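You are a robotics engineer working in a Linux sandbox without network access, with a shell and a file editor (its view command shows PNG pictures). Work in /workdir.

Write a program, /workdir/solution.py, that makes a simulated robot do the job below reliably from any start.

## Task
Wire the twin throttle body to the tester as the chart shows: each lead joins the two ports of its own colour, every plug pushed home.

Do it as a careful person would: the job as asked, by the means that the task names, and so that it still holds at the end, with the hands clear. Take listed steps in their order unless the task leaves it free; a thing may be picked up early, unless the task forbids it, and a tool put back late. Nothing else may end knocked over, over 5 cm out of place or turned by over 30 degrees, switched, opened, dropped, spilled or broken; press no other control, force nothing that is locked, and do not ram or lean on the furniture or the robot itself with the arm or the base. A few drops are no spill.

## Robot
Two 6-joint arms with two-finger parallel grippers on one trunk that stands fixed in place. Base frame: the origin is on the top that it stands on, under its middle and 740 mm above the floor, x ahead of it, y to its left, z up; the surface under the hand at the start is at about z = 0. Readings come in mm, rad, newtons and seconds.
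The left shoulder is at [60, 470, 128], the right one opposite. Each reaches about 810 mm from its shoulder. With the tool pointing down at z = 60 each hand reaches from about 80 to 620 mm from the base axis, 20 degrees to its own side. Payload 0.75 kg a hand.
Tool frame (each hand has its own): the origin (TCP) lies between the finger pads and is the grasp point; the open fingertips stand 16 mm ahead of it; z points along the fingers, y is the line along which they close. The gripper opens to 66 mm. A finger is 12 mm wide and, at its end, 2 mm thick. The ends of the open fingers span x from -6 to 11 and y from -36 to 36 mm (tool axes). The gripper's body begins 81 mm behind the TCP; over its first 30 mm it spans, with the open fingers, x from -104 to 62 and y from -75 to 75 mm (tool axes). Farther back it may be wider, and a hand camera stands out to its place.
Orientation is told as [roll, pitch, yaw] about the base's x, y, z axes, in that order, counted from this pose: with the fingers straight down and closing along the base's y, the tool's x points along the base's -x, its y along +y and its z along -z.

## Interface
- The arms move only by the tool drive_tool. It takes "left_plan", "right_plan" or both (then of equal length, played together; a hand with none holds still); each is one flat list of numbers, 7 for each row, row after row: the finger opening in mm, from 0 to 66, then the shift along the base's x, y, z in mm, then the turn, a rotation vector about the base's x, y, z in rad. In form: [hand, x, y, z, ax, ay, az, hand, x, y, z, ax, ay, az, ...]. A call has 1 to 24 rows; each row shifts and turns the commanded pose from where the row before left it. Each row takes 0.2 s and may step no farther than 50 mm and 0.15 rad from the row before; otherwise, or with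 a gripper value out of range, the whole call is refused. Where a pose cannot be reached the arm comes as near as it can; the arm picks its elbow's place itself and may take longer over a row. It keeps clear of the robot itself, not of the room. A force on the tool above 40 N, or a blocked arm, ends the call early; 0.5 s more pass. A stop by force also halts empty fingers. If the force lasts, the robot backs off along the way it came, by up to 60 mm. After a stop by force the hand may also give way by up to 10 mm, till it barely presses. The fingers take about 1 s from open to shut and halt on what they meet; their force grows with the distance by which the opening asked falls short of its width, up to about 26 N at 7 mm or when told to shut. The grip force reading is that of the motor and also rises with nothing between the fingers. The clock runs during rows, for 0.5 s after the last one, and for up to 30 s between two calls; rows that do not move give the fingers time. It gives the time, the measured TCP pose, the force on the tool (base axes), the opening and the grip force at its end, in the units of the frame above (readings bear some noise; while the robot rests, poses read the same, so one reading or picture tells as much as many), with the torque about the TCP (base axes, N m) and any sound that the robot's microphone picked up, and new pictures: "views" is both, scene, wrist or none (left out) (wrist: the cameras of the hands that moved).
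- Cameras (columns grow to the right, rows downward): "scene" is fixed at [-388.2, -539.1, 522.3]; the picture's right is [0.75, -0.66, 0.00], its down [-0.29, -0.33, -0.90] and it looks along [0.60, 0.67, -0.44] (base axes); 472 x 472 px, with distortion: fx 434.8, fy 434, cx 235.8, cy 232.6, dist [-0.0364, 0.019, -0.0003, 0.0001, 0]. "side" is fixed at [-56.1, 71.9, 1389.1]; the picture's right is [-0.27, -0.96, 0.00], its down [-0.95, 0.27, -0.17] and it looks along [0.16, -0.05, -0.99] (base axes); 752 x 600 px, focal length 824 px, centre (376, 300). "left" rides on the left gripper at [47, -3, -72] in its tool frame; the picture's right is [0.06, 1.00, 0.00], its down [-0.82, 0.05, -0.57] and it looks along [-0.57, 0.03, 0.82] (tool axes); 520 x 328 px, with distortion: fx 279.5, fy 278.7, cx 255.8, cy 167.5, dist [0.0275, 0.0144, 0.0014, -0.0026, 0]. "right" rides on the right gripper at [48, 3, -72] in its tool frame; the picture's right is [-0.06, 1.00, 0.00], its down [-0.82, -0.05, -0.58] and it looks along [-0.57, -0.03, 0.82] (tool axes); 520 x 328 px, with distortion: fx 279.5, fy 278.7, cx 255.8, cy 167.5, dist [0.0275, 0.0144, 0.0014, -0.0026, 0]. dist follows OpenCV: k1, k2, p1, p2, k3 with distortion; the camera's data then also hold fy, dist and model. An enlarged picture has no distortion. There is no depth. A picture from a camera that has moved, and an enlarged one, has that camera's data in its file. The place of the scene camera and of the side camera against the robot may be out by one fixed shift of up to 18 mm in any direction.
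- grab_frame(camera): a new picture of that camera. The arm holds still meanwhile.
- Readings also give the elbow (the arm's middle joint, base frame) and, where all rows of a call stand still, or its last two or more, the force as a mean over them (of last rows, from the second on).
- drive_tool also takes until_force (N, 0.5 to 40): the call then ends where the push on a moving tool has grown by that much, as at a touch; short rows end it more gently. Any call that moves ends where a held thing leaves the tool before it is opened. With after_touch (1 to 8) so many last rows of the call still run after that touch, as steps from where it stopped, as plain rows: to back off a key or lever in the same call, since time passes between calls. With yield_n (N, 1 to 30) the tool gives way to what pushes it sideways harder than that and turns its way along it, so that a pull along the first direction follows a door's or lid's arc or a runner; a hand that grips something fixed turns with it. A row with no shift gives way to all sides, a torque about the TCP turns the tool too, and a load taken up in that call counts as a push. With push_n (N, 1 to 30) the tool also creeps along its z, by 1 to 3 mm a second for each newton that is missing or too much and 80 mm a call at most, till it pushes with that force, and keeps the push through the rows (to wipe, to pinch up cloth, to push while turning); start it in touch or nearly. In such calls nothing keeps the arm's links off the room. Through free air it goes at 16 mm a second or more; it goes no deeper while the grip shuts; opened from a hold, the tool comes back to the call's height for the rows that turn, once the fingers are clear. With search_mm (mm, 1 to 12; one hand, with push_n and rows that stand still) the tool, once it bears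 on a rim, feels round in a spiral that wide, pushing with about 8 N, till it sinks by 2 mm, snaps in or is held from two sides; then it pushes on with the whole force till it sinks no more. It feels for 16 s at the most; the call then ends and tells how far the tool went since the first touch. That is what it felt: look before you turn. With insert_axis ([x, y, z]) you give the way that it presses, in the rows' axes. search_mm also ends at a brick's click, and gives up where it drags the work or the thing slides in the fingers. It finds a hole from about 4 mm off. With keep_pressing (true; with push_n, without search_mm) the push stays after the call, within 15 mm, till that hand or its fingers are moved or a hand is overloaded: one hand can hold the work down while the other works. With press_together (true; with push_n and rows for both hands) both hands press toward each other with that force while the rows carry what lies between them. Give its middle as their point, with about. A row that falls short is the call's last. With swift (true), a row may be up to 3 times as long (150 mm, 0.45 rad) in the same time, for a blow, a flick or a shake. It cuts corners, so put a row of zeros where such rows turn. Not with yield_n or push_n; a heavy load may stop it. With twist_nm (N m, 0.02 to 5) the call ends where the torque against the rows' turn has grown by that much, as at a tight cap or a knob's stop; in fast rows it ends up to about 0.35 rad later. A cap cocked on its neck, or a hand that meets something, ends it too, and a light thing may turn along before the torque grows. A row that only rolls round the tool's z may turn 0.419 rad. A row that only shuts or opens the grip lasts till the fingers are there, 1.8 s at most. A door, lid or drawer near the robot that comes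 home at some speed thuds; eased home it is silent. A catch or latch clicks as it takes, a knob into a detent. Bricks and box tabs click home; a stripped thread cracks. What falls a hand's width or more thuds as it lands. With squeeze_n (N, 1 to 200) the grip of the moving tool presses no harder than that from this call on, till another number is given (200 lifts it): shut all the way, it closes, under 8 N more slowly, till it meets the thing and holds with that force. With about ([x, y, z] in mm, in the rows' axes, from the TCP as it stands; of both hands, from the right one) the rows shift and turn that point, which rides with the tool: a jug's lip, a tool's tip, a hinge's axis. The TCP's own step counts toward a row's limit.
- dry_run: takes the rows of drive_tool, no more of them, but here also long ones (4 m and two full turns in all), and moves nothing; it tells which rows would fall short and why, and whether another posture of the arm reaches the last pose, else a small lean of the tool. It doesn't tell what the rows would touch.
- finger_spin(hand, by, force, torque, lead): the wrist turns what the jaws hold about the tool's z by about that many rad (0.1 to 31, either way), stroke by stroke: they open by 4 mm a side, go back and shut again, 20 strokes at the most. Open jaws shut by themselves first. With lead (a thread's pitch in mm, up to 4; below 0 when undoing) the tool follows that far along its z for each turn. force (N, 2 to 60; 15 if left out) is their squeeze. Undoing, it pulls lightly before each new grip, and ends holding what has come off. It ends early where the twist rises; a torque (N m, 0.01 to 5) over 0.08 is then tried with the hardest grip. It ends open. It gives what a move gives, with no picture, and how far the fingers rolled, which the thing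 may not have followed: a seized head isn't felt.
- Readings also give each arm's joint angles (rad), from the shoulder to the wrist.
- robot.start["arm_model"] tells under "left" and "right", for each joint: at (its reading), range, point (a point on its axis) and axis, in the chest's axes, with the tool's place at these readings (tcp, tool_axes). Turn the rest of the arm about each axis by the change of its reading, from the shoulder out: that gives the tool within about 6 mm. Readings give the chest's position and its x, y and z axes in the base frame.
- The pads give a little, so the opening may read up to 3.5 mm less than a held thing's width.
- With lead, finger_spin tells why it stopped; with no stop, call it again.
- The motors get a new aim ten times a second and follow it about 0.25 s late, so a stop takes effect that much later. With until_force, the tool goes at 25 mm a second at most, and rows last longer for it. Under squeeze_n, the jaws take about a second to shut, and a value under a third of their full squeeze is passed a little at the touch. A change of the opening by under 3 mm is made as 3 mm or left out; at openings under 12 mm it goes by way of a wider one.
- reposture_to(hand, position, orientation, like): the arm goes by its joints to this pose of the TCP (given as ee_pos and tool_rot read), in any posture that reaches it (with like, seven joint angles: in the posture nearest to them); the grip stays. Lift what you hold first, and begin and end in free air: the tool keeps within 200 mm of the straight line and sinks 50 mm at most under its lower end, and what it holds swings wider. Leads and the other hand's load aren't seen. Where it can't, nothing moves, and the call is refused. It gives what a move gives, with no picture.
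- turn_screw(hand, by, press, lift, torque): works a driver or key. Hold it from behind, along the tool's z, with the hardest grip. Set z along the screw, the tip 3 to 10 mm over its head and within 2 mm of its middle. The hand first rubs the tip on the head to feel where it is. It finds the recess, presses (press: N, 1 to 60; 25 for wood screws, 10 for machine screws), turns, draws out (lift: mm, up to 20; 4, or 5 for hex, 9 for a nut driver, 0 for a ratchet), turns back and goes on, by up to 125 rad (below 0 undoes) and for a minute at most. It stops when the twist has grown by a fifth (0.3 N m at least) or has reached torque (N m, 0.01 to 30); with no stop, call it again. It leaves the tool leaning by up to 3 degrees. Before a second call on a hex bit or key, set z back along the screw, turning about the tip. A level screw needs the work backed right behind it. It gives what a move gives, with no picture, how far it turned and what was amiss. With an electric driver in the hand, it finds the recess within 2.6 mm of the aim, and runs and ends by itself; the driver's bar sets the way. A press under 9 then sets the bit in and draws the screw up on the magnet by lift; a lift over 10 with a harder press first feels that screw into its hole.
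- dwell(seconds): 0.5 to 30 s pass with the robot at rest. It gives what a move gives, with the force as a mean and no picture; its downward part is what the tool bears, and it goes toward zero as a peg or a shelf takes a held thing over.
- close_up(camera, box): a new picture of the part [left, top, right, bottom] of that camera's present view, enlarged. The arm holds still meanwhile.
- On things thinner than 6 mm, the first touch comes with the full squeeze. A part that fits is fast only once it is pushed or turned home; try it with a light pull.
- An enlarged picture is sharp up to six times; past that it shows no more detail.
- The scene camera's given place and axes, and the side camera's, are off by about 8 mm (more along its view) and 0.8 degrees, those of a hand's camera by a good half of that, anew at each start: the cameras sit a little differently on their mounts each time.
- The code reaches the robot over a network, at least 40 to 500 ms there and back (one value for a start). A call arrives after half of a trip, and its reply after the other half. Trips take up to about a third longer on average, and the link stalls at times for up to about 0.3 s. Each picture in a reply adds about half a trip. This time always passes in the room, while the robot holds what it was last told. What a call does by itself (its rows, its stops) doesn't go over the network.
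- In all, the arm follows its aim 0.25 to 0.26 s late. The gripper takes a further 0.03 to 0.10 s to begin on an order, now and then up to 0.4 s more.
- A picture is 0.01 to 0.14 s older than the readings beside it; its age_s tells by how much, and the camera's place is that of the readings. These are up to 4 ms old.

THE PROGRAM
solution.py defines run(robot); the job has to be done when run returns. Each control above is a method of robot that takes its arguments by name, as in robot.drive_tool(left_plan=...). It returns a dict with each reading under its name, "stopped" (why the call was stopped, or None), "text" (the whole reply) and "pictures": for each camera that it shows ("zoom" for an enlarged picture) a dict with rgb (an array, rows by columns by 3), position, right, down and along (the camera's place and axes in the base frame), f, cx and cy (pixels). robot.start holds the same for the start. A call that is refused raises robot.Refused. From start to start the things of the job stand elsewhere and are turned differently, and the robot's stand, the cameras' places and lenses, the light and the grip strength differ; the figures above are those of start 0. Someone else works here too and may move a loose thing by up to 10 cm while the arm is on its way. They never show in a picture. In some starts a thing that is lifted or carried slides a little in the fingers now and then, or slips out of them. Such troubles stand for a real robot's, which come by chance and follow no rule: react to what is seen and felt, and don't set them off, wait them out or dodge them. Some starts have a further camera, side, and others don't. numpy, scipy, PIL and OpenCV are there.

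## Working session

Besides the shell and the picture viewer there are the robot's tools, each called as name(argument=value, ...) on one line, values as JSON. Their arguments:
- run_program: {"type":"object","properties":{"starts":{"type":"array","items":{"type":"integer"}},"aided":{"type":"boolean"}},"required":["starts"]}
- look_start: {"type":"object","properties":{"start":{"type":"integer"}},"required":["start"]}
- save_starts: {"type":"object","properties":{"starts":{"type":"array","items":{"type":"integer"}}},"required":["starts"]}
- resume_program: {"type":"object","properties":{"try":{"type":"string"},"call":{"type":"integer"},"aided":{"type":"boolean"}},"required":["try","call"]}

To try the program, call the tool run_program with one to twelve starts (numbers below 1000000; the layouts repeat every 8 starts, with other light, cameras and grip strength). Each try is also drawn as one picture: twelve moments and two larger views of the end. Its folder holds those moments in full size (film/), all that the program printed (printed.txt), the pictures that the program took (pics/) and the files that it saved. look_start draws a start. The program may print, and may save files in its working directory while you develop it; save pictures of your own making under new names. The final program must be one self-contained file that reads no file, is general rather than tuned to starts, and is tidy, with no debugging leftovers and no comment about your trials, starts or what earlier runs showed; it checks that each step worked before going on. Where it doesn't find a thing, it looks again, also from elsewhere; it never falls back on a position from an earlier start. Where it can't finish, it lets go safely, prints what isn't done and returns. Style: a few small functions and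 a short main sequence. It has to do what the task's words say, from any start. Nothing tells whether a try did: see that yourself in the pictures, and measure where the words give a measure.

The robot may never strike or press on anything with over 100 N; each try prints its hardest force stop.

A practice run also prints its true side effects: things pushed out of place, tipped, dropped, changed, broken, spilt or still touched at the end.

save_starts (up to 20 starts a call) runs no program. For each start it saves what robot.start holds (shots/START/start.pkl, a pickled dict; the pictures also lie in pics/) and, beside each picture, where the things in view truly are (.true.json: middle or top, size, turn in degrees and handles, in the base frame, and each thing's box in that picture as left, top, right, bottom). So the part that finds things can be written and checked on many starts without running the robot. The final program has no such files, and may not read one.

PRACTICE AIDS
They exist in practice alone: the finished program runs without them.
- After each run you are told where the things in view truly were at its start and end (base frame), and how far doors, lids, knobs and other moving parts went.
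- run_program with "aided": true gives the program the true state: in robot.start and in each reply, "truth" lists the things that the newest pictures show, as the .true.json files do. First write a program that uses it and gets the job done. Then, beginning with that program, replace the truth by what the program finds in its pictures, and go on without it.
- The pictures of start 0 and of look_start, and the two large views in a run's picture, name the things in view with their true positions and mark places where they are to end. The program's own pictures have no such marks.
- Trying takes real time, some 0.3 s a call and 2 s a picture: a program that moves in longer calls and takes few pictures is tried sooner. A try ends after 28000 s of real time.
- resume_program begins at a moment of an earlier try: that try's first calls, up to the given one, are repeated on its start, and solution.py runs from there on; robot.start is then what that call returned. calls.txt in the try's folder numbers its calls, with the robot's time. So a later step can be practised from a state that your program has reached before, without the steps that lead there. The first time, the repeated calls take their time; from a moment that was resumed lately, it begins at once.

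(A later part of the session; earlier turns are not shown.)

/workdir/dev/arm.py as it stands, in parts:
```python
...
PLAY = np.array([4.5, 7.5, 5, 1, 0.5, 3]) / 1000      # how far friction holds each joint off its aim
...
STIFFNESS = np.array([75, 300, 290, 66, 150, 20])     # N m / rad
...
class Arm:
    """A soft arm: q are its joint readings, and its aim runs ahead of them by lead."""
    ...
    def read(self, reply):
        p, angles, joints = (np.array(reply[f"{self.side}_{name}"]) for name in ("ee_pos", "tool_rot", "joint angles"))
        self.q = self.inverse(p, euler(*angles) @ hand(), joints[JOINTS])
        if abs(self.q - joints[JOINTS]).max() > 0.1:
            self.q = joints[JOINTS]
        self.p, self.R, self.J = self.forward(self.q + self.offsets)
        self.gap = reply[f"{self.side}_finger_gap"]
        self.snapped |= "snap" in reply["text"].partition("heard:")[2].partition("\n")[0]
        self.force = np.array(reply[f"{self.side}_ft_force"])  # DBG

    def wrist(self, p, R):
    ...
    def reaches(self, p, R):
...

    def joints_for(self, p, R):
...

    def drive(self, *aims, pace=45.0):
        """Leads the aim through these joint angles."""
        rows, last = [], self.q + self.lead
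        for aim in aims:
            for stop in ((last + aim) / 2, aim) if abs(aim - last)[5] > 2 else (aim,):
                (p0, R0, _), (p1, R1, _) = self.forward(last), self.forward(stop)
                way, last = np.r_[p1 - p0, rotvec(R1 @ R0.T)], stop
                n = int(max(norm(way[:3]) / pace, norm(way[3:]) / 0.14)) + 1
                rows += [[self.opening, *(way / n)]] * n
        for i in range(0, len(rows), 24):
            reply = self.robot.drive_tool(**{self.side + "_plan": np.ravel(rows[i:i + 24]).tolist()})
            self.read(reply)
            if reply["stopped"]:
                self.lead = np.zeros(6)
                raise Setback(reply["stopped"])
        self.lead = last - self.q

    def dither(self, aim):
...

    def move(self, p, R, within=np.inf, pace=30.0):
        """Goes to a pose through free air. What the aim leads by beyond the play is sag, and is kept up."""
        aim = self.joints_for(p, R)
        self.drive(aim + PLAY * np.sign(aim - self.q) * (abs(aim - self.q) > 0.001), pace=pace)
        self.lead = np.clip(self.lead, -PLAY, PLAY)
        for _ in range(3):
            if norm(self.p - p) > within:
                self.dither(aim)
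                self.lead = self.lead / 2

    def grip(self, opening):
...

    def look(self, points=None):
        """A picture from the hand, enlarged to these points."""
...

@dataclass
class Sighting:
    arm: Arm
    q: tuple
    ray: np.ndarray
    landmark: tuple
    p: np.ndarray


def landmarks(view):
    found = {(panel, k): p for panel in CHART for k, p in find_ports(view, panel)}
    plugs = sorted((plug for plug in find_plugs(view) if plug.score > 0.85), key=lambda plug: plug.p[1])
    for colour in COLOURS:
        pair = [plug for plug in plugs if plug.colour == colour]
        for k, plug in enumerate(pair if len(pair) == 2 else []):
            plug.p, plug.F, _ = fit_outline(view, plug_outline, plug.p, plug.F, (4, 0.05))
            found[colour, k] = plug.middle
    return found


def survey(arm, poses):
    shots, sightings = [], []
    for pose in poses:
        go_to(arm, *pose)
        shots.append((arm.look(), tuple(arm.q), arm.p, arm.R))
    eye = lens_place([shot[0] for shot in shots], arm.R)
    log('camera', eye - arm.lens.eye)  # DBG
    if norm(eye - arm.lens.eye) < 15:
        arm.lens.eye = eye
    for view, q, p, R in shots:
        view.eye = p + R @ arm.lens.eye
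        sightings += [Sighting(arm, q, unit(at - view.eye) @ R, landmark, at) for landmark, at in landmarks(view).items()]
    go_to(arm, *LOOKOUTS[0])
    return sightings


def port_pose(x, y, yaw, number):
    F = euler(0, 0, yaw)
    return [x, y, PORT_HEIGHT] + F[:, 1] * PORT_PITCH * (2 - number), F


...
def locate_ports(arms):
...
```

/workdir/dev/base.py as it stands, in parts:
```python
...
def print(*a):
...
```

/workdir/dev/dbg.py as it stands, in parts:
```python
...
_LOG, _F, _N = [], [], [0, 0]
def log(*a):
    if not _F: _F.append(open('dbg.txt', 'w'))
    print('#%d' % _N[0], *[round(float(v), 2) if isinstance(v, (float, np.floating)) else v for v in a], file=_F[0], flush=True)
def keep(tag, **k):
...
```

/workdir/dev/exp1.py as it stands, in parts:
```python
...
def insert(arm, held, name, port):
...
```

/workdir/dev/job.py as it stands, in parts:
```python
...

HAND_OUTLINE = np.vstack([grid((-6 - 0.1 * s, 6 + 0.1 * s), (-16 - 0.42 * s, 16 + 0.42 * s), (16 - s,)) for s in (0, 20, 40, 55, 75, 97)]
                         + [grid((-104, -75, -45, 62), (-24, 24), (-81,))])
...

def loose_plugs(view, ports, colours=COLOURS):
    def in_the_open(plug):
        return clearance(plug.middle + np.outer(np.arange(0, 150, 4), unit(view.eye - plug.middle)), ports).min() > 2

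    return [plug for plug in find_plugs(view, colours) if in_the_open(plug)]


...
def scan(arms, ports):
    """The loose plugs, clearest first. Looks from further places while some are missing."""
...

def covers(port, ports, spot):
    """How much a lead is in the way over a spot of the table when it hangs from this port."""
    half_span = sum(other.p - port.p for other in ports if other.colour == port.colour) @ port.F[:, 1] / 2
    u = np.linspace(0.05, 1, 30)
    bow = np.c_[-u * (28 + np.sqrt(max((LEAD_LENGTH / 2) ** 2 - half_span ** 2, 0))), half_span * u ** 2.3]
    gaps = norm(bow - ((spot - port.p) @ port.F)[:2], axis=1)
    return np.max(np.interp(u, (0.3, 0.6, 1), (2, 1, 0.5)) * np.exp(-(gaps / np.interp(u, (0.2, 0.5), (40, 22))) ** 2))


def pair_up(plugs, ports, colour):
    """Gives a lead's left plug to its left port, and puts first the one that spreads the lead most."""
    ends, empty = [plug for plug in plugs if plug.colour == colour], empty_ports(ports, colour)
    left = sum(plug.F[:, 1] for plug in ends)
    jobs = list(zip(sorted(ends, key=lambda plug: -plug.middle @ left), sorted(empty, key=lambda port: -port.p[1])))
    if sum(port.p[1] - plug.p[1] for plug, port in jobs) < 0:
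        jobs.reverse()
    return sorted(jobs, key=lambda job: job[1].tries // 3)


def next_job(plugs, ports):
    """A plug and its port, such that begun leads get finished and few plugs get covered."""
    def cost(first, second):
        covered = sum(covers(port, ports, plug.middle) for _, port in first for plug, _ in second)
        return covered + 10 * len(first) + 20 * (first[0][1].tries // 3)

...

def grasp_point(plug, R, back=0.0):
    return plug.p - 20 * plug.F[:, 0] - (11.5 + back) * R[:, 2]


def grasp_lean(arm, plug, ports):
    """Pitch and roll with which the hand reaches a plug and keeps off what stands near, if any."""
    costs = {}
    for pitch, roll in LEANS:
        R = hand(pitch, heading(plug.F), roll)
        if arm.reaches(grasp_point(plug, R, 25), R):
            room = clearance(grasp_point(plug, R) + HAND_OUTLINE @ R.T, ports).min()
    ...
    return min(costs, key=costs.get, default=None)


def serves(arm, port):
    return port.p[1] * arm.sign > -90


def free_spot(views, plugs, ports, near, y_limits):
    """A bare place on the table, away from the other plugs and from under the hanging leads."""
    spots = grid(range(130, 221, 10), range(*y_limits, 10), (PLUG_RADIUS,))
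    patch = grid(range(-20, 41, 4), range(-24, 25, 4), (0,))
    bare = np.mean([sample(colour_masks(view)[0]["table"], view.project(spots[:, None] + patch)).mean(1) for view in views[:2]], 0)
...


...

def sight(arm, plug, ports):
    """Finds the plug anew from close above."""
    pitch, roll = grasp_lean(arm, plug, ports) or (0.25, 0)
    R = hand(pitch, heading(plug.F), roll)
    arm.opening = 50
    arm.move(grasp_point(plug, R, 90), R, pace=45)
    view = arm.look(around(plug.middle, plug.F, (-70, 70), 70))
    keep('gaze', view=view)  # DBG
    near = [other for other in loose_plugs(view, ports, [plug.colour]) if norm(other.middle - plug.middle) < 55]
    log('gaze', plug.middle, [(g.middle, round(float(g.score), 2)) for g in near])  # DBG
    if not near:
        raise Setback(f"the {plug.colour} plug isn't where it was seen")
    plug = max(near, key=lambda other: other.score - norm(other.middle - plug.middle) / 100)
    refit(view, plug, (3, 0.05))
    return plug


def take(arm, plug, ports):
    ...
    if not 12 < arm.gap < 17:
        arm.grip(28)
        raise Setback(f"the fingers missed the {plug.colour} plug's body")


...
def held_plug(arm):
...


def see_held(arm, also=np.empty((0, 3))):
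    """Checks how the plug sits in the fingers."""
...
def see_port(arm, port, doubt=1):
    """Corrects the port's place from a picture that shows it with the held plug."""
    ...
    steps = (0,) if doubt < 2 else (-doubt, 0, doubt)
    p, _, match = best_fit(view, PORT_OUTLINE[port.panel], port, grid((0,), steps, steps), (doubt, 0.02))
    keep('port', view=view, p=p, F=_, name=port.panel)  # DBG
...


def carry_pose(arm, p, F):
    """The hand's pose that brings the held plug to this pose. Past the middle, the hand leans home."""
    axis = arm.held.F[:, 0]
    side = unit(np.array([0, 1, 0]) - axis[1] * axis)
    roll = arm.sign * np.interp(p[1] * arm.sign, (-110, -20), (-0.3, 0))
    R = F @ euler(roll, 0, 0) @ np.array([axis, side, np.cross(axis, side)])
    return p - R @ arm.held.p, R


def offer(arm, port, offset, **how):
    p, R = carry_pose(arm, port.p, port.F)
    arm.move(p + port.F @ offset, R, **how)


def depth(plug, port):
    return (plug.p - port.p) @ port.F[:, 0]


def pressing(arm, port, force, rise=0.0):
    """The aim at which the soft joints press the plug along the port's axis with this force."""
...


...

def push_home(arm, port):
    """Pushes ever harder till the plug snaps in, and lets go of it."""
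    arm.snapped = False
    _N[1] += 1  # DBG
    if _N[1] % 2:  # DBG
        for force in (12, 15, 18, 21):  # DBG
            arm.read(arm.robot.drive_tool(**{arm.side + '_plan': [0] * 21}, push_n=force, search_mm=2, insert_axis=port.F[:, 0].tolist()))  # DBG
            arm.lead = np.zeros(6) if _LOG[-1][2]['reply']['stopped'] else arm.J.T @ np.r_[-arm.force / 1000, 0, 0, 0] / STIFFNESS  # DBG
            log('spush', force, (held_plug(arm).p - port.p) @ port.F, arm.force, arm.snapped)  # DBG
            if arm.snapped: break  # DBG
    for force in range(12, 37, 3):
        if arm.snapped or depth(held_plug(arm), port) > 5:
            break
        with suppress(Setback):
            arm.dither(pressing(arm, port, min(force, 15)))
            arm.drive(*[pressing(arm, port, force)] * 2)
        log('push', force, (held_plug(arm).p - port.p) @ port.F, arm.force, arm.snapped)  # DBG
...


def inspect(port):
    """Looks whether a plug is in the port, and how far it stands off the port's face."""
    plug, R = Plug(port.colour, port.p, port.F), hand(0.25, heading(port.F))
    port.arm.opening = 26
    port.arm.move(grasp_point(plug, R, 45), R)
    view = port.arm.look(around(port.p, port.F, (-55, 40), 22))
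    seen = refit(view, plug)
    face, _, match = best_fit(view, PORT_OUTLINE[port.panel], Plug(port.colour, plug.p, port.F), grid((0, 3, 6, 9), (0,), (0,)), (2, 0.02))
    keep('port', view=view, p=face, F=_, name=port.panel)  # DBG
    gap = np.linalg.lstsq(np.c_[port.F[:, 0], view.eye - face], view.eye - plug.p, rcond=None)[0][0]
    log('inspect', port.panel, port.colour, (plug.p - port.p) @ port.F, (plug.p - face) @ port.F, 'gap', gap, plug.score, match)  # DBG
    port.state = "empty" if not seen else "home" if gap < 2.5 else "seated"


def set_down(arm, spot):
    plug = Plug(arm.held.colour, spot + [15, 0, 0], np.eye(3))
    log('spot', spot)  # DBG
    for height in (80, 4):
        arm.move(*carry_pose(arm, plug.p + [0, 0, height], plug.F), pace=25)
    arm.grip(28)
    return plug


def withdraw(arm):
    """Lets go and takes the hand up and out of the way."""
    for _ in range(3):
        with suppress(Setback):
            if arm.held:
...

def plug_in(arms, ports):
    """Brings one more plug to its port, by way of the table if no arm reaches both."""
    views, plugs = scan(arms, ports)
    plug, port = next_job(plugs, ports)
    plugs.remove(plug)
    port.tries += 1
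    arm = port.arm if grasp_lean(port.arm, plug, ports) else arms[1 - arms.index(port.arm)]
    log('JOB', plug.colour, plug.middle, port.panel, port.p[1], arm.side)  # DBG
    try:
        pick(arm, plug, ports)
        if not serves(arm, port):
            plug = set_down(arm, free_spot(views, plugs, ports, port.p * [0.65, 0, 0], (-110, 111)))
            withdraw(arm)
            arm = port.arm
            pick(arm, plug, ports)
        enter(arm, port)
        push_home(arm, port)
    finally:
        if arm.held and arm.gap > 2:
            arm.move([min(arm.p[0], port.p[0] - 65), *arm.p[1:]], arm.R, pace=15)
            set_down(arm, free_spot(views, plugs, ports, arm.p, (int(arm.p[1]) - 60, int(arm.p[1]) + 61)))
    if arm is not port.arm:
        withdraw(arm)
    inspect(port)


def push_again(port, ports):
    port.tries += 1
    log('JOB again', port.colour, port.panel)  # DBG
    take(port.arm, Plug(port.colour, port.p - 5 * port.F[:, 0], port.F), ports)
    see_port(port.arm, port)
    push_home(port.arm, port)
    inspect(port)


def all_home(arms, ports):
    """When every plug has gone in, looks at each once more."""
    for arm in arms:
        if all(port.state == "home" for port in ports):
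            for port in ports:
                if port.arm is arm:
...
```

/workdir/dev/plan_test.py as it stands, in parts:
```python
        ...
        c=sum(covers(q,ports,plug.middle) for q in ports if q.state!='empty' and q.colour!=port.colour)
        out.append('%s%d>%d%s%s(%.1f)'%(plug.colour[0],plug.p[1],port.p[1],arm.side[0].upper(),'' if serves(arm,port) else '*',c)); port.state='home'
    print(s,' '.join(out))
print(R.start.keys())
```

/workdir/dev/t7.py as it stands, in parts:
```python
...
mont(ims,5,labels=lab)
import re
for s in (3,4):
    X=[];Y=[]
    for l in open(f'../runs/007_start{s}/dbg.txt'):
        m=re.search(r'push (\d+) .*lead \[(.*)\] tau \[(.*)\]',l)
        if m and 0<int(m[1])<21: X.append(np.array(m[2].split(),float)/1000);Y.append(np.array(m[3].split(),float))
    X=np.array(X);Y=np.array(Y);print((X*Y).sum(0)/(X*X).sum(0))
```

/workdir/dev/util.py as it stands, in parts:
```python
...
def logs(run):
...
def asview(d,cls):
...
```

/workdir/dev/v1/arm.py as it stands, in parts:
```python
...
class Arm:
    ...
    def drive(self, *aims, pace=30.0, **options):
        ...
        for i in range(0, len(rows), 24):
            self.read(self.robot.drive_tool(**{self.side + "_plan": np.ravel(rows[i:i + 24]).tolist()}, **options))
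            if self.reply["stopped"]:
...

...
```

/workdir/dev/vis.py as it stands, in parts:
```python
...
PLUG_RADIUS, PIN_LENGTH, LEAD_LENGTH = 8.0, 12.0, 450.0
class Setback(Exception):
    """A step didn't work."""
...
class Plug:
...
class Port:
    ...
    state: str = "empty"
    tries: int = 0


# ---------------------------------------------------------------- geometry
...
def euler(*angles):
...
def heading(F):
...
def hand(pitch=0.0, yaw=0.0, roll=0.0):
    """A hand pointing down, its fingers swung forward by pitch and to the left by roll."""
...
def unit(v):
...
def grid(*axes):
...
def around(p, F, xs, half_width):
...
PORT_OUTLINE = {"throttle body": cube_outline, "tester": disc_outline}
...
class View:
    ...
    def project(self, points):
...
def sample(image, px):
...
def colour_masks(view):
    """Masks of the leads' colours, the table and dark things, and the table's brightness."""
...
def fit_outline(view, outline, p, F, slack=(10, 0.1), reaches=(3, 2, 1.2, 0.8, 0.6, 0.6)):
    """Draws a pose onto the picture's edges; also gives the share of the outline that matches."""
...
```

```bash
cd /workdir/dev && mkdir -p v2 && cp vis.py arm.py job.py v2/ && python3 - <<'EOF'
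import re
def sub(path, a, b):
    s=open(path).read(); assert s.count(a)==1,(path,a,s.count(a)); open(path,'w').write(s.replace(a,b))
def fn(path, name, new):
    s=open(path).read(); m=re.search(r'^def %s\(.*?(?=^\S)'%name, s+'#', re.S|re.M); assert m,name
    s=s[:m.start()]+(new.strip('\n')+'\n\n\n' if new else '')+s[m.end():]; open(path,'w').write(s.rstrip('\n')+'\n')
open('ed.py','w').write('''import re
def sub(path, a, b):
    s=open(path).read(); assert s.count(a)==1,(path,a,s.count(a)); open(path,'w').write(s.replace(a,b))
def fn(path, name, new):
    s=open(path).read(); m=re.search(r'^def %s\\(.*?(?=^\\S)'%name, s+'#', re.S|re.M); assert m,name
    s=s[:m.start()]+(new.strip('\\n')+'\\n\\n\\n' if new else '')+s[m.end():]; open(path,'w').write(s.rstrip('\\n')+'\\n')
''')
fn('vis.py','best_fit','''
def best_fit(view, outline, guesses, slack):
    fits = []
    for p, F in guesses:
        fits.append(fit_outline(view, outline, p, F, slack))
        if fits[-1][2] > 0.8:
            break
    return max(fits, key=lambda fit: fit[2])


def shifted(p, F, *steps):
    return [(p + F @ shift, F) for shift in sorted(grid(*steps), key=norm)]
''')
fn('vis.py','refit','''
def refit(view, plug, slack=(6, 0.15)):
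    """Corrects a plug's pose from a near picture; tells whether the plug was made out."""
    guesses = []
    for tilt in (0, 0.35, -0.35, 0.7, -0.7):
        F = plug.F @ euler(0, tilt, 0)
        guesses += shifted(plug.middle + 15 * F[:, 0], F, range(-9, 10, 3), (-8, -4, 0, 4, 8) if tilt == 0 else (-3, 0, 3), (0,))
    p, F, match = best_fit(view, plug_outline, guesses, slack)
    if match > 0.52:
        plug.p, plug.F = p, F
    plug.score = match  # DBG
    keep('plug', view=view, p=p, F=F)  # DBG
    return match > 0.52
''')
sub('arm.py','''    def drive(self, *aims, pace=45.0):''','''    def drive(self, *aims, pace=45.0, **options):''')
sub('arm.py','''np.ravel(rows[i:i + 24]).tolist()})''','''np.ravel(rows[i:i + 24]).tolist()}, **options)''')
sub('arm.py','''    def move(self, p, R, within=np.inf, pace=30.0):''','''    def move(self, p, R, within=np.inf, pace=30.0, **options):''')
sub('arm.py','''> 0.001), pace=pace)
        self.lead = np.clip(self.lead, -PLAY, PLAY)
        for _ in range(3):
            if norm(self.p - p) > within:
                self.dither(aim)
                self.lead = self.lead / 2
''','''> 0.001), pace=pace, **options)
        for corrections in range(4):
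            if self.force[2] > 13:
                raise Setback(f"the {self.side} hand has met something")
            self.lead = self.lead / 2 if corrections else np.clip(self.lead, -PLAY, PLAY)
            if corrections == 3 or norm(self.p - p) < within:
                return
            self.dither(aim)
''')
sub('arm.py','''        self.gap = reply[f"{self.side}_finger_gap"]
''','''        self.gap, self.force = reply[f"{self.side}_finger_gap"], np.array(reply[f"{self.side}_ft_force"])
''')
sub('arm.py','''        self.force = np.array(reply[f"{self.side}_ft_force"])  # DBG
''','')
sub('vis.py','''    tries: int = 0
''','''    tries: int = 0
    missed_grasps: int = 0
''')
s=open('job.py').read()
a=s.index('HAND_OUTLINE ='); b=s.index('def loose_plugs')
s=s[:a]+'''@dataclass
class Grasp:
    """How far behind a plug's front the fingers take hold, and how the hand leans and is turned against the plug."""
    behind: float
    pitch: float
    roll: float = 0.0
    skew: float = 0.0

    def pose(self, plug, back=0.0):
        R, point = hand(self.pitch, heading(plug.F) + self.skew, self.roll), plug.p - self.behind * plug.F[:, 0]
        if self.behind > ON_BODY:
            point[2] = 4.5
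        return point - (11.5 + back) * R[:, 2], R


ON_BODY, OPENING = 20, 23
GRASPS = ([Grasp(ON_BODY, *lean) for lean in grid(np.linspace(0, 0.7, 7), (-0.28, -0.14, 0, 0.14, 0.28))]
          + [Grasp(*on_cord) for on_cord in grid((54, 70), np.linspace(0, 0.7, 5), np.linspace(-0.42, 0.42, 5), (-0.55, 0, 0.55))])
PLUG_POINTS = grid(range(-42, 13, 6), (0,), (0,))


def hand_points():
    """Points on the open fingers, their rail and the cameras, in the tool's axes."""
    points = [grid((-20, 0, 20), np.linspace(-75, 75, 11), (-80,)), grid((40, 62), (-9, 9), (-74,)),
              grid((-104, -80, -55), (-22, 0, 22), (-97,))]
    for height in range(0, 91, 5):
        half_width, thickness = np.interp(height, (0, 68, 80), (6, 27, 20)), np.interp(height, (0, 65), (2, 26))
        points += [grid(np.linspace(-1, 1, 5) * half_width, side * (OPENING / 2 + np.linspace(0, thickness, 3)), (16 - height,))
                   for side in (-1, 1)]
    return np.vstack(points)


HAND_POINTS = hand_points()


def box_distance(points, p, F, low, high):
    local = (points - p) @ F
    return np.maximum(low - local, local - high).max(-1).min()


def clearance(points, ports):
    """How far these points keep from the panels, the plugs in them and the robot's mast."""
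    throttle, tester = ports[2], ports[7]
    boxes = [(throttle.p, throttle.F, (0, -127, -90), (108, 127, -43)), (throttle.p, throttle.F, (0, -103, -90), (22, 103, 12)),
             (throttle.p, throttle.F, (20, -106, -90), (100, 106, 35)), (tester.p, tester.F, (0, -126, -90), (115, 126, 53)),
             (np.zeros(3), np.eye(3), (-35, -35, 0), (35, 35, 500))]
    for port in ports:
        if port.state != "empty":
            boxes += [(port.p, port.F, (-31, -8, -8), (0, 8, 8)), (port.p, port.F, (-44, -4, -4), (0, 4, 4))]
    return min(box_distance(points, *box) for box in boxes)


'''+s[b:]
open('job.py','w').write(s)
sub('job.py','ports).min() > 2','ports) > 2')
fn('job.py','covers','''
def covers(port, ports, spot):
    """How much a lead is in the way over a spot of the table when it hangs from this port."""
    half_span = sum(other.p - port.p for other in ports if other.colour == port.colour) @ port.F[:, 1] / 2
    u = np.linspace(0.05, 1, 30)
    bow = np.c_[-u * (28 + np.sqrt(max((LEAD_LENGTH / 2) ** 2 - half_span ** 2, 0))), half_span * u ** 2.3]
    gaps = norm(bow - ((spot - port.p) @ port.F)[:2], axis=1)
    return np.max(np.interp(u, (0.3, 0.6), (2, 1)) * np.exp(-(gaps / np.interp(u, (0.2, 0.5), (45, 28))) ** 2))
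''')
sub('job.py','''        covered = sum(covers(port, ports, plug.middle) for _, port in first for plug, _ in second)
''','''        covered = sum(covers(port, ports, plug.p - behind * plug.F[:, 0])
                      for _, port in first for plug, _ in second for behind in (0, 40))
''')
sub('job.py','return covered + 10 * len(first) + 20 * (first[0][1].tries // 3)','return covered + 20 * len(first) + 30 * (first[0][1].tries // 4)')
sub('job.py','key=lambda job: job[1].tries // 3)','key=lambda job: job[1].tries // 2)')
fn('job.py','grasp_point','')
fn('job.py','grasp_lean','''
def choose_grasp(arm, plug, ports, neighbours=(), cord_cost=14):
    """The least slanted grasp that the arm reaches and that keeps the hand off its surroundings, and its cost."""
    def awkwardness(grasp):
        pitch = grasp.pitch - plug.F[2, 0]
        on_cord = cord_cost + grasp.behind / 15 if grasp.behind > ON_BODY else 25 * max(0.2 - pitch, 0)
        return on_cord + 12 * abs(pitch - 0.33) + 18 * abs(grasp.roll) + 6 * abs(grasp.skew)

    best, least = None, np.inf
    for grasp in sorted(GRASPS, key=awkwardness):
        if awkwardness(grasp) < least and arm.reaches(*grasp.pose(plug, 25)):
            p, R = grasp.pose(plug)
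            points = p + HAND_POINTS @ R.T
            cost = awkwardness(grasp) + 3.5 * max(6 - clearance(points, ports), 0)
            cost += sum(2 * max(2 - box_distance(points, other.p, other.F, (-31, -8, -8), (4, 8, 8)), 0) for other in neighbours)
            if cost < least:
                best, least = grasp, cost
    return best, least
''')
fn('job.py','serves','''
def serves(arm, port):
    return port.p[1] * arm.sign > -90


def choose_arm(arms, plug, port, ports):
    return min(arms, key=lambda arm: choose_grasp(arm, plug, ports)[1] + 8 * (arm is not port.arm) + 12 * (not serves(arm, port)))
''')
fn('job.py','free_spot','''
def free_spot(views, plugs, ports, arms, near):
    """A bare place that these arms reach, away from the other plugs and from under the hanging leads."""
    spots = grid(range(135, 206, 10), near + np.arange(-250, 251, 10), (PLUG_RADIUS,))
    spots = spots[np.all([spots[:, 1] * arm.sign > -115 for arm in arms], 0)]
    patch = grid(range(-24, 37, 4), range(-24, 25, 4), (0,))
    bare = np.max([sample(colour_masks(view)[0]["table"], view.project(spots[:, None] + patch)).mean(1) for view in views], 0)
    crowded = [sum(covers(port, ports, spot + [ahead, 0, 0]) for port in ports if port.state != "empty" for ahead in (-10, 20)) / 2
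               + sum(3 * np.exp(-(norm(plug.middle - spot) / 40) ** 2) for plug in plugs) for spot in spots]
    return spots[np.argmin(crowded - 5 * bare + abs(spots[:, 1] - near) / 150 - spots[:, 0] / 500)]
''')
fn('job.py','sight','''
def sight(arm, plug, ports):
    """Finds the plug and its neighbours anew from close above."""
    grasp = choose_grasp(arm, plug, ports, cord_cost=50)[0] or Grasp(ON_BODY, 0.2)
    arm.opening = 55
    arm.move(*Grasp(ON_BODY, min(grasp.pitch, 0.4), grasp.roll).pose(plug, 115), pace=45)
    view = arm.look(around(plug.middle, plug.F, (-70, 70), 70))
    keep('gaze', view=view)  # DBG
    plugs = loose_plugs(view, ports)
    near = [other for other in plugs if other.colour == plug.colour and norm(other.middle - plug.middle) < 55]
    log('gaze', plug.middle, [(g.middle, round(float(g.score), 2)) for g in near])  # DBG
    plug = max(near, key=lambda other: other.score - norm(other.middle - plug.middle) / 100, default=plug)
    if not refit(view, plug, (3, 0.05)) and not near:
        raise Setback(f"the {plug.colour} plug isn't where it was seen")
    return plug, [other for other in plugs if other.score > 0.75 and norm(other.middle - plug.middle) > 14]
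''')
fn('job.py','take','''
def take(arm, plug, grasp):
    """Goes down with shut fingers, which part any cords as they open, and grips."""
    arm.opening = 0
    arm.move(*grasp.pose(plug, 95))
    for back, within in ((25, 2.5), (12, 2), (0, 1.5)):
        arm.move(*grasp.pose(plug, back), within, until_force=15)
        if arm.opening != OPENING:
            arm.grip(OPENING)
        seen = refit(arm.look(around(plug.p, plug.F, (-55, 20), 22)), plug)
        log('take', back, plug.p, np.degrees([heading(plug.F), plug.F[2, 0]]), plug.score, 'miss', arm.p - grasp.pose(plug, back)[0], arm.force)  # DBG
    arm.grip(0)
    log('gap', arm.gap, seen)  # DBG
    if not 1.2 < arm.gap < 17:
        arm.grip(OPENING + 5)
        raise Setback(f"the fingers missed the {plug.colour} plug")
    arm.held = Plug(plug.colour, (plug.p - arm.p) @ arm.R * [1, 0, 1], arm.R.T @ plug.F @ euler(0, 0, grasp.skew))


def lift_out(arm, ports):
    """Draws the held plug back from under cords and plugs, then lifts it."""
    plug, up = held_plug(arm), arm.R[:, 2] / arm.R[2, 2]
    way_up = np.vstack([plug.p + PLUG_POINTS @ plug.F.T + height * up for height in range(24, 90, 6)])
    slides = [plug.F[:, 0] * [-26, -26, 0] + [-farther, 0, 6] for farther in range(0, 61, 15)]
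    slide = min(slides, key=lambda slide: max(14 - clearance(way_up + slide, ports), 0) + norm(slide) / 30)
    arm.move(arm.p + slide, arm.R, until_force=22)
    arm.move(arm.p + 80 * up, arm.R, until_force=22)
''')
fn('job.py','pick','''
def pick(arm, plug, port, ports):
    """Takes a plug up by its body, or by its cord where the body can't be got at."""
    port.missed_grasps += 1
    plug, neighbours = sight(arm, plug, ports)
    grasp, cost = choose_grasp(arm, plug, ports, neighbours, cord_cost=14 if port.missed_grasps % 2 else -14)
    log('grasp', np.array([grasp.behind, grasp.pitch, grasp.roll, grasp.skew]) if grasp else None, cost)  # DBG
    if cost > 70:
        raise Setback(f"the hand can't get at the {plug.colour} plug")
    if grasp.behind > ON_BODY: log('CORD')  # DBG
    take(arm, plug, grasp)
    lift_out(arm, ports)
    port.missed_grasps = 0
''')
sub('job.py','''port, grid((0,), steps, steps), (doubt, 0.02))''','''shifted(port.p, port.F, (0,), steps, steps), (doubt, 0.02))''')
fn('job.py','carry_pose','''
def carry_pose(arm, p, F):
    """The hand's pose that brings the held plug to this pose. Past the middle, the hand leans toward its arm."""
    axis = arm.held.F[:, 0]
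    side = unit(np.array([0, 1, 0]) - axis[1] * axis)
    roll = arm.sign * np.interp(p[1] * arm.sign, (-110, -20), (-0.3, 0))
    R = F @ euler(roll, 0, 0) @ np.array([axis, side, np.cross(axis, side)])
    return p - R @ arm.held.p, R


def carry(arm, x, y):
    """Carries the held plug over a place, nose first and nose up, so that cords it has lifted slide off behind."""
    start = held_plug(arm).p[1]
    F = euler(0, -np.clip(0.65 - arm.held.F[2, 0], 0, 0.35), np.clip((y - start) / 200, -0.9, 0.9))
    for share in (0.4, 1):
        arm.move(*carry_pose(arm, np.array([225, start + share * (y - start), 105]), F), until_force=24)
    arm.move(*carry_pose(arm, np.array([x, y, 92]), np.eye(3)), until_force=24)
''')
fn('job.py','offer','''
def offer(arm, port, offset, within):
    p, R = carry_pose(arm, port.p, port.F)
    arm.move(p + port.F @ offset, R, within, pace=15)
''')
fn('job.py','enter','''
def enter(arm, port, ports):
    """Lines the pin up by sight and feels it into the hole."""
    see_held(arm)
    carry(arm, *(port.p - 50 * port.F[:, 0])[:2])
    see_held(arm)
    p, R = carry_pose(arm, port.p, port.F)
    log('room', clearance(p + HAND_POINTS @ R.T, ports))  # DBG
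    if clearance(p + HAND_POINTS @ R.T, ports) < 1:
        raise Setback(f"the {port.colour} plug has tipped in the fingers")
    offer(arm, port, [-32, 0, -2], within=2)
    see_port(arm, port, doubt=4)
    for rise in (0.3, 0.3, 1.4, -1, 2.4, -2):
        for gap, doubt in ((23, 3), (15, 1)):
            offer(arm, port, [-gap, 0, rise], within=1.2)
            see_port(arm, port, doubt)
        for force in (0.5, 4, 9):
            arm.dither(pressing(arm, port, force, rise))
            log('feel', force, (held_plug(arm).p - port.p) @ port.F, arm.force)  # DBG
        see_held(arm)
        log('ENTER', rise, (held_plug(arm).p - port.p) @ port.F)  # DBG
        if depth(held_plug(arm), port) > 3 - PIN_LENGTH:
            return
    raise Setback(f"the {port.colour} pin didn't find its hole")
''')
fn('job.py','push_home','''
def push_home(arm, port):
    """Wiggles and pushes ever harder till the plug snaps in, and lets go of it."""
    arm.snapped = False
    for force in range(15, 37, 3):
        with suppress(Setback):
            arm.drive(*[pressing(arm, port, min(force, 17), 3 * np.cos(a), 3 * np.sin(a)) for a in np.arange(0, 12, 0.8)])
            arm.drive(*[pressing(arm, port, 0 if arm.snapped else force)] * 2)
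        log('push', force, (held_plug(arm).p - port.p) @ port.F, arm.force, arm.snapped)  # DBG
        if arm.snapped or depth(held_plug(arm), port) > 5:
            break
    arm.drive(pressing(arm, port, 0))
    arm.grip(OPENING)
    log('PUSHED', port.panel, port.colour, arm.side, port.p[1], arm.snapped)  # DBG
    port.state = "home" if arm.snapped else "seated"
''')
fn('job.py','pressing','''
def pressing(arm, port, force, rise=0.0, aside=0.0):
    """The aim at which the soft joints press the plug along the port's axis with this force."""
    push = force * port.F[:, 0]
    torques = arm.J.T @ np.r_[push, np.cross(arm.R @ arm.held.p, push)] / 1000
    p, R = carry_pose(arm, port.p, port.F)
    return arm.joints_for(p + port.F @ [max(depth(held_plug(arm), port), -PIN_LENGTH), aside, rise], R) + torques / STIFFNESS
''')
fn('job.py','inspect','''
def inspect(port):
    """Looks whether a plug is in the port, and whether it stands off the port's face."""
    port.arm.opening = 66
    for pitch, back in ((0.25, 75), (0.1, 100), (0.45, 75)):
        plug = Plug(port.colour, port.p, port.F)
        port.arm.move(*Grasp(ON_BODY, pitch).pose(plug, back))
        view = port.arm.look(around(port.p, port.F, (-55, 40), 22))
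        if refit(view, plug):
            face, _, match = best_fit(view, PORT_OUTLINE[port.panel], shifted(plug.p, port.F, (0, 3, 6, 9), (0,), (0,)), (2, 0.02))
            keep('port', view=view, p=face, F=_, name=port.panel)  # DBG
            gap = np.linalg.lstsq(np.c_[port.F[:, 0], view.eye - face], view.eye - plug.p, rcond=None)[0][0]
            log('inspect', port.panel, port.colour, (plug.p - port.p) @ port.F, (plug.p - face) @ port.F, 'gap', gap, plug.score, match)  # DBG
            port.state = "home" if gap < 4.5 else "seated"
            return plug
    port.state = "empty"
''')
fn('job.py','set_down','''
def set_down(arm, spot):
    plug = Plug(arm.held.colour, spot + [15, 0, 0], np.eye(3))
    log('spot', spot)  # DBG
    with suppress(Setback):
        carry(arm, *plug.p[:2])
    p, R = carry_pose(arm, plug.p, plug.F)
    with suppress(Setback):
        arm.move([min(arm.p[0], p[0] + 10), arm.p[1], 24], R, until_force=12)
    plug = held_plug(arm)
    arm.grip(OPENING + 5)
    return plug
''')
sub('job.py','''                arm.grip(28)
            if''','''                arm.grip(OPENING + 5)
            if''')
s=open('job.py').read()
s=s[:s.index('def plug_in')]+'''def plug_in(arms, ports):
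    """Brings one more plug to its port, by way of a free spot if it can't go there straight."""
    views, plugs = scan(arms, ports)
    plug, port = next_job(plugs, ports)
    plugs.remove(plug)
    port.tries += 1
    arm = choose_arm(arms, plug, port, ports)
    log('JOB', plug.colour, plug.middle, port.panel, port.p[1], arm.side)  # DBG
    try:
        pick(arm, plug, port, ports)
        if arm.gap < 12 or not serves(arm, port):
            taker = arm if serves(arm, port) else port.arm
            plug = set_down(arm, free_spot(views, plugs, ports, {arm, taker}, port.p[1]))
            withdraw(arm)
            arm = choose_arm([arm for arm in arms if serves(arm, port)], plug, port, ports)
            pick(arm, plug, port, ports)
        enter(arm, port, ports)
        push_home(arm, port)
    except Setback as trouble:  # DBG
        log('SETBACK', trouble); trouble.logged = True; raise  # DBG
    finally:
        if arm.held and arm.gap > 1.2 and arm.p[2] > 45:
            arm.move([min(arm.p[0], port.p[0] - 60), *arm.p[1:]], arm.R, pace=15)
            set_down(arm, free_spot(views, plugs, ports, {arm}, (2 * arm.p[1] + plug.p[1]) / 3))


def push_again(port, ports):
    """Sees to a plug that wasn't heard to snap in."""
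    port.tries += 1
    plug = inspect(port)
    if port.state == "seated":
        log('JOB again', port.colour, port.panel)  # DBG
        take(port.arm, plug, Grasp(ON_BODY, 0.35))
        port.p = plug.p + 6 * port.F[:, 0]
        push_home(port.arm, port)


def unfinished(ports):
    return [port for port in ports if port.state != "home"]


def work_on(arms, ports):
    """Does the next step; after the last one, looks at every plug once more."""
    seated = [port for port in ports if port.state == "seated" and port.tries < 8]
    try:
        if seated:
            push_again(seated[0], ports)
        else:
            plug_in(arms, ports)
    finally:
        for arm in arms:
            withdraw(arm)
    if not unfinished(ports):
        for arm in arms:
            for port in ports:
                if port.arm is arm:
                    inspect(port)
            withdraw(arm)


def run(robot):
    arms, ports = [Arm(robot, "left"), Arm(robot, "right")], []
    for _ in range(24):
        try:
            ports = ports or locate_ports(arms)
            work_on(arms, ports)
        except (Setback, robot.Refused) as trouble:
            if not hasattr(trouble, 'logged'): log('SETBACK', trouble)  # DBG
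            print("Setback:", trouble)
        if ports and not unfinished(ports):
            scan(arms, ports)  # DBG
            print("All plugs are home.")
            return
    print("Not done:", ", ".join(f"{port.colour} at the {port.panel}" for port in unfinished(ports)) or "the whole job")
'''
open('job.py','w').write(s)
s=open('dbg.py').read()
if '_print' not in s:
    s=s.replace("def log(*a):","import builtins as _b\n_print = _b.print\ndef print(*a, **k):\n    if a[0] != 'Setback:': _print(*a, **k)\ndef log(*a):"); open('dbg.py','w').write(s)
s=open('plan_test.py').read()
s=s.replace("arm = port.arm if grasp_lean(port.arm, plug, ports) else arms[1 - arms.index(port.arm)]","arm = choose_arm(arms,plug,port,ports); g,k=choose_grasp(arm,plug,ports,plugs)").replace("(%.1f)'%","(%s%.0f)'%").replace("'*',c)","'*','c'*(g.behind>20),k)").replace("print(R.start.keys())","")
open('plan_test.py','w').write(s.replace("'c'*(g.behind>20)","'c'*int(g.behind>20)"))
EOF
sh mk.sh; time python3 plan_test.py
cat > t12.py <<'EOF'
import sys,time; sys.path.insert(0,'/workdir')
from util import *
import solution as S
for run,n,m in (('018_start3',352,346),('018_start3',501,495),('018_start1',166,0),('018_start5',577,0),('018_start5',600,0)):
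    L=logs(run); d=[d for k,t,d in L if k==n and t=='plug'][0]; v=asview(d['view'],S.View); p,F=d['p'],d['F']
    if m:
        e=[d for k,t,d in L if k==m and t=='plug'][0]; u=asview(e['view'],S.View); T=v.axes.T@u.axes; p,F=v.eye+T@(e['p']-u.eye),T@e['F']
    g=S.Plug('x',p,F); t=time.time(); print(S.refit(v,g),g.score,F.T@g.F[:,0],time.time()-t)
EOF
python3 t12.py
```

```text
0 o76>-220R(0) o113>35L(0) y-108>170L(6) y-143>-85R(2) w-129>80L(3) w-173>-265R(0) g182>-175R(5) g226>125L(0) r278>-130L*(c22) r314>215L(1)
1 y-200>70R(3) y-230>-185R(0) w-267>-20R(0) w-313>-365R(0) g-49>-275R(0) g-10>25L(0) o-167>-320R(0) o-111>-65R(0) r115>-230R(5) r156>115L(0)
2 o45>-120R(0) o90>135L(0) r253>-30L(0) r296>315L(0) y4>270L(0) y-31>15L(0) g156>-75R(3) g195>225L(0) w-124>180L(4) w-168>-165R(0)
3 o-78>35L(0) o-122>-220R(0) r194>-130L*(0) r232>215L(0) y-89>170L(0) y-133>-85R(0) g83>-175R(0) g127>125L(2) w-171>80R(0) w-214>-265R(0)
4 r254>-30L(0) r298>315L(0) y102>270L(0) y74>15L(0) g161>-75R(5) g203>225L(0) w-152>180L(3) w-196>-165R(0) o28>-120R(0) o63>135L(0)
5 y-75>170L(3) y-113>-85R(0) g60>-175R(0) g100>125L(0) w-176>80R(0) w-214>-265R(0) o-39>-220R(0) o-3>35L(0) r273>-130L*(18) r316>215L(3)
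6 o-184>-320R(0) o-139>-65R(0) r62>-230R(0) r103>115L(0) y-203>70R(0) y-243>-185R(0) g-42>-275R(0) g-11>25L(0) w-277>-20R(0) w-321>-365R(0)
7 y-127>70L(3) y-183>-185R(0) g-29>-275R(0) g10>25L(0) w-310>-20R(0) w-340>-365R(0) o-177>-320R(4) o-134>-65R(0) r102>-230R(3) r144>115L(0)
True 0.5803571428571429 [ 0.74  0.03 -0.67] 1.0419604778289795
True 0.7452830188679245 [ 0.61 -0.03  0.79] 1.0701735019683838
False 0.32142857142857145 [1. 0. 0.] 1.1055502891540527
True 0.7142857142857143 [ 0.94  0.07 -0.35] 1.1389963626861572
True 0.8928571428571429 [ 0.95 -0.04 -0.31] 0.011133432388305664
real	0m1.146s
user	0m1.192s
sys	0m0.075s
```

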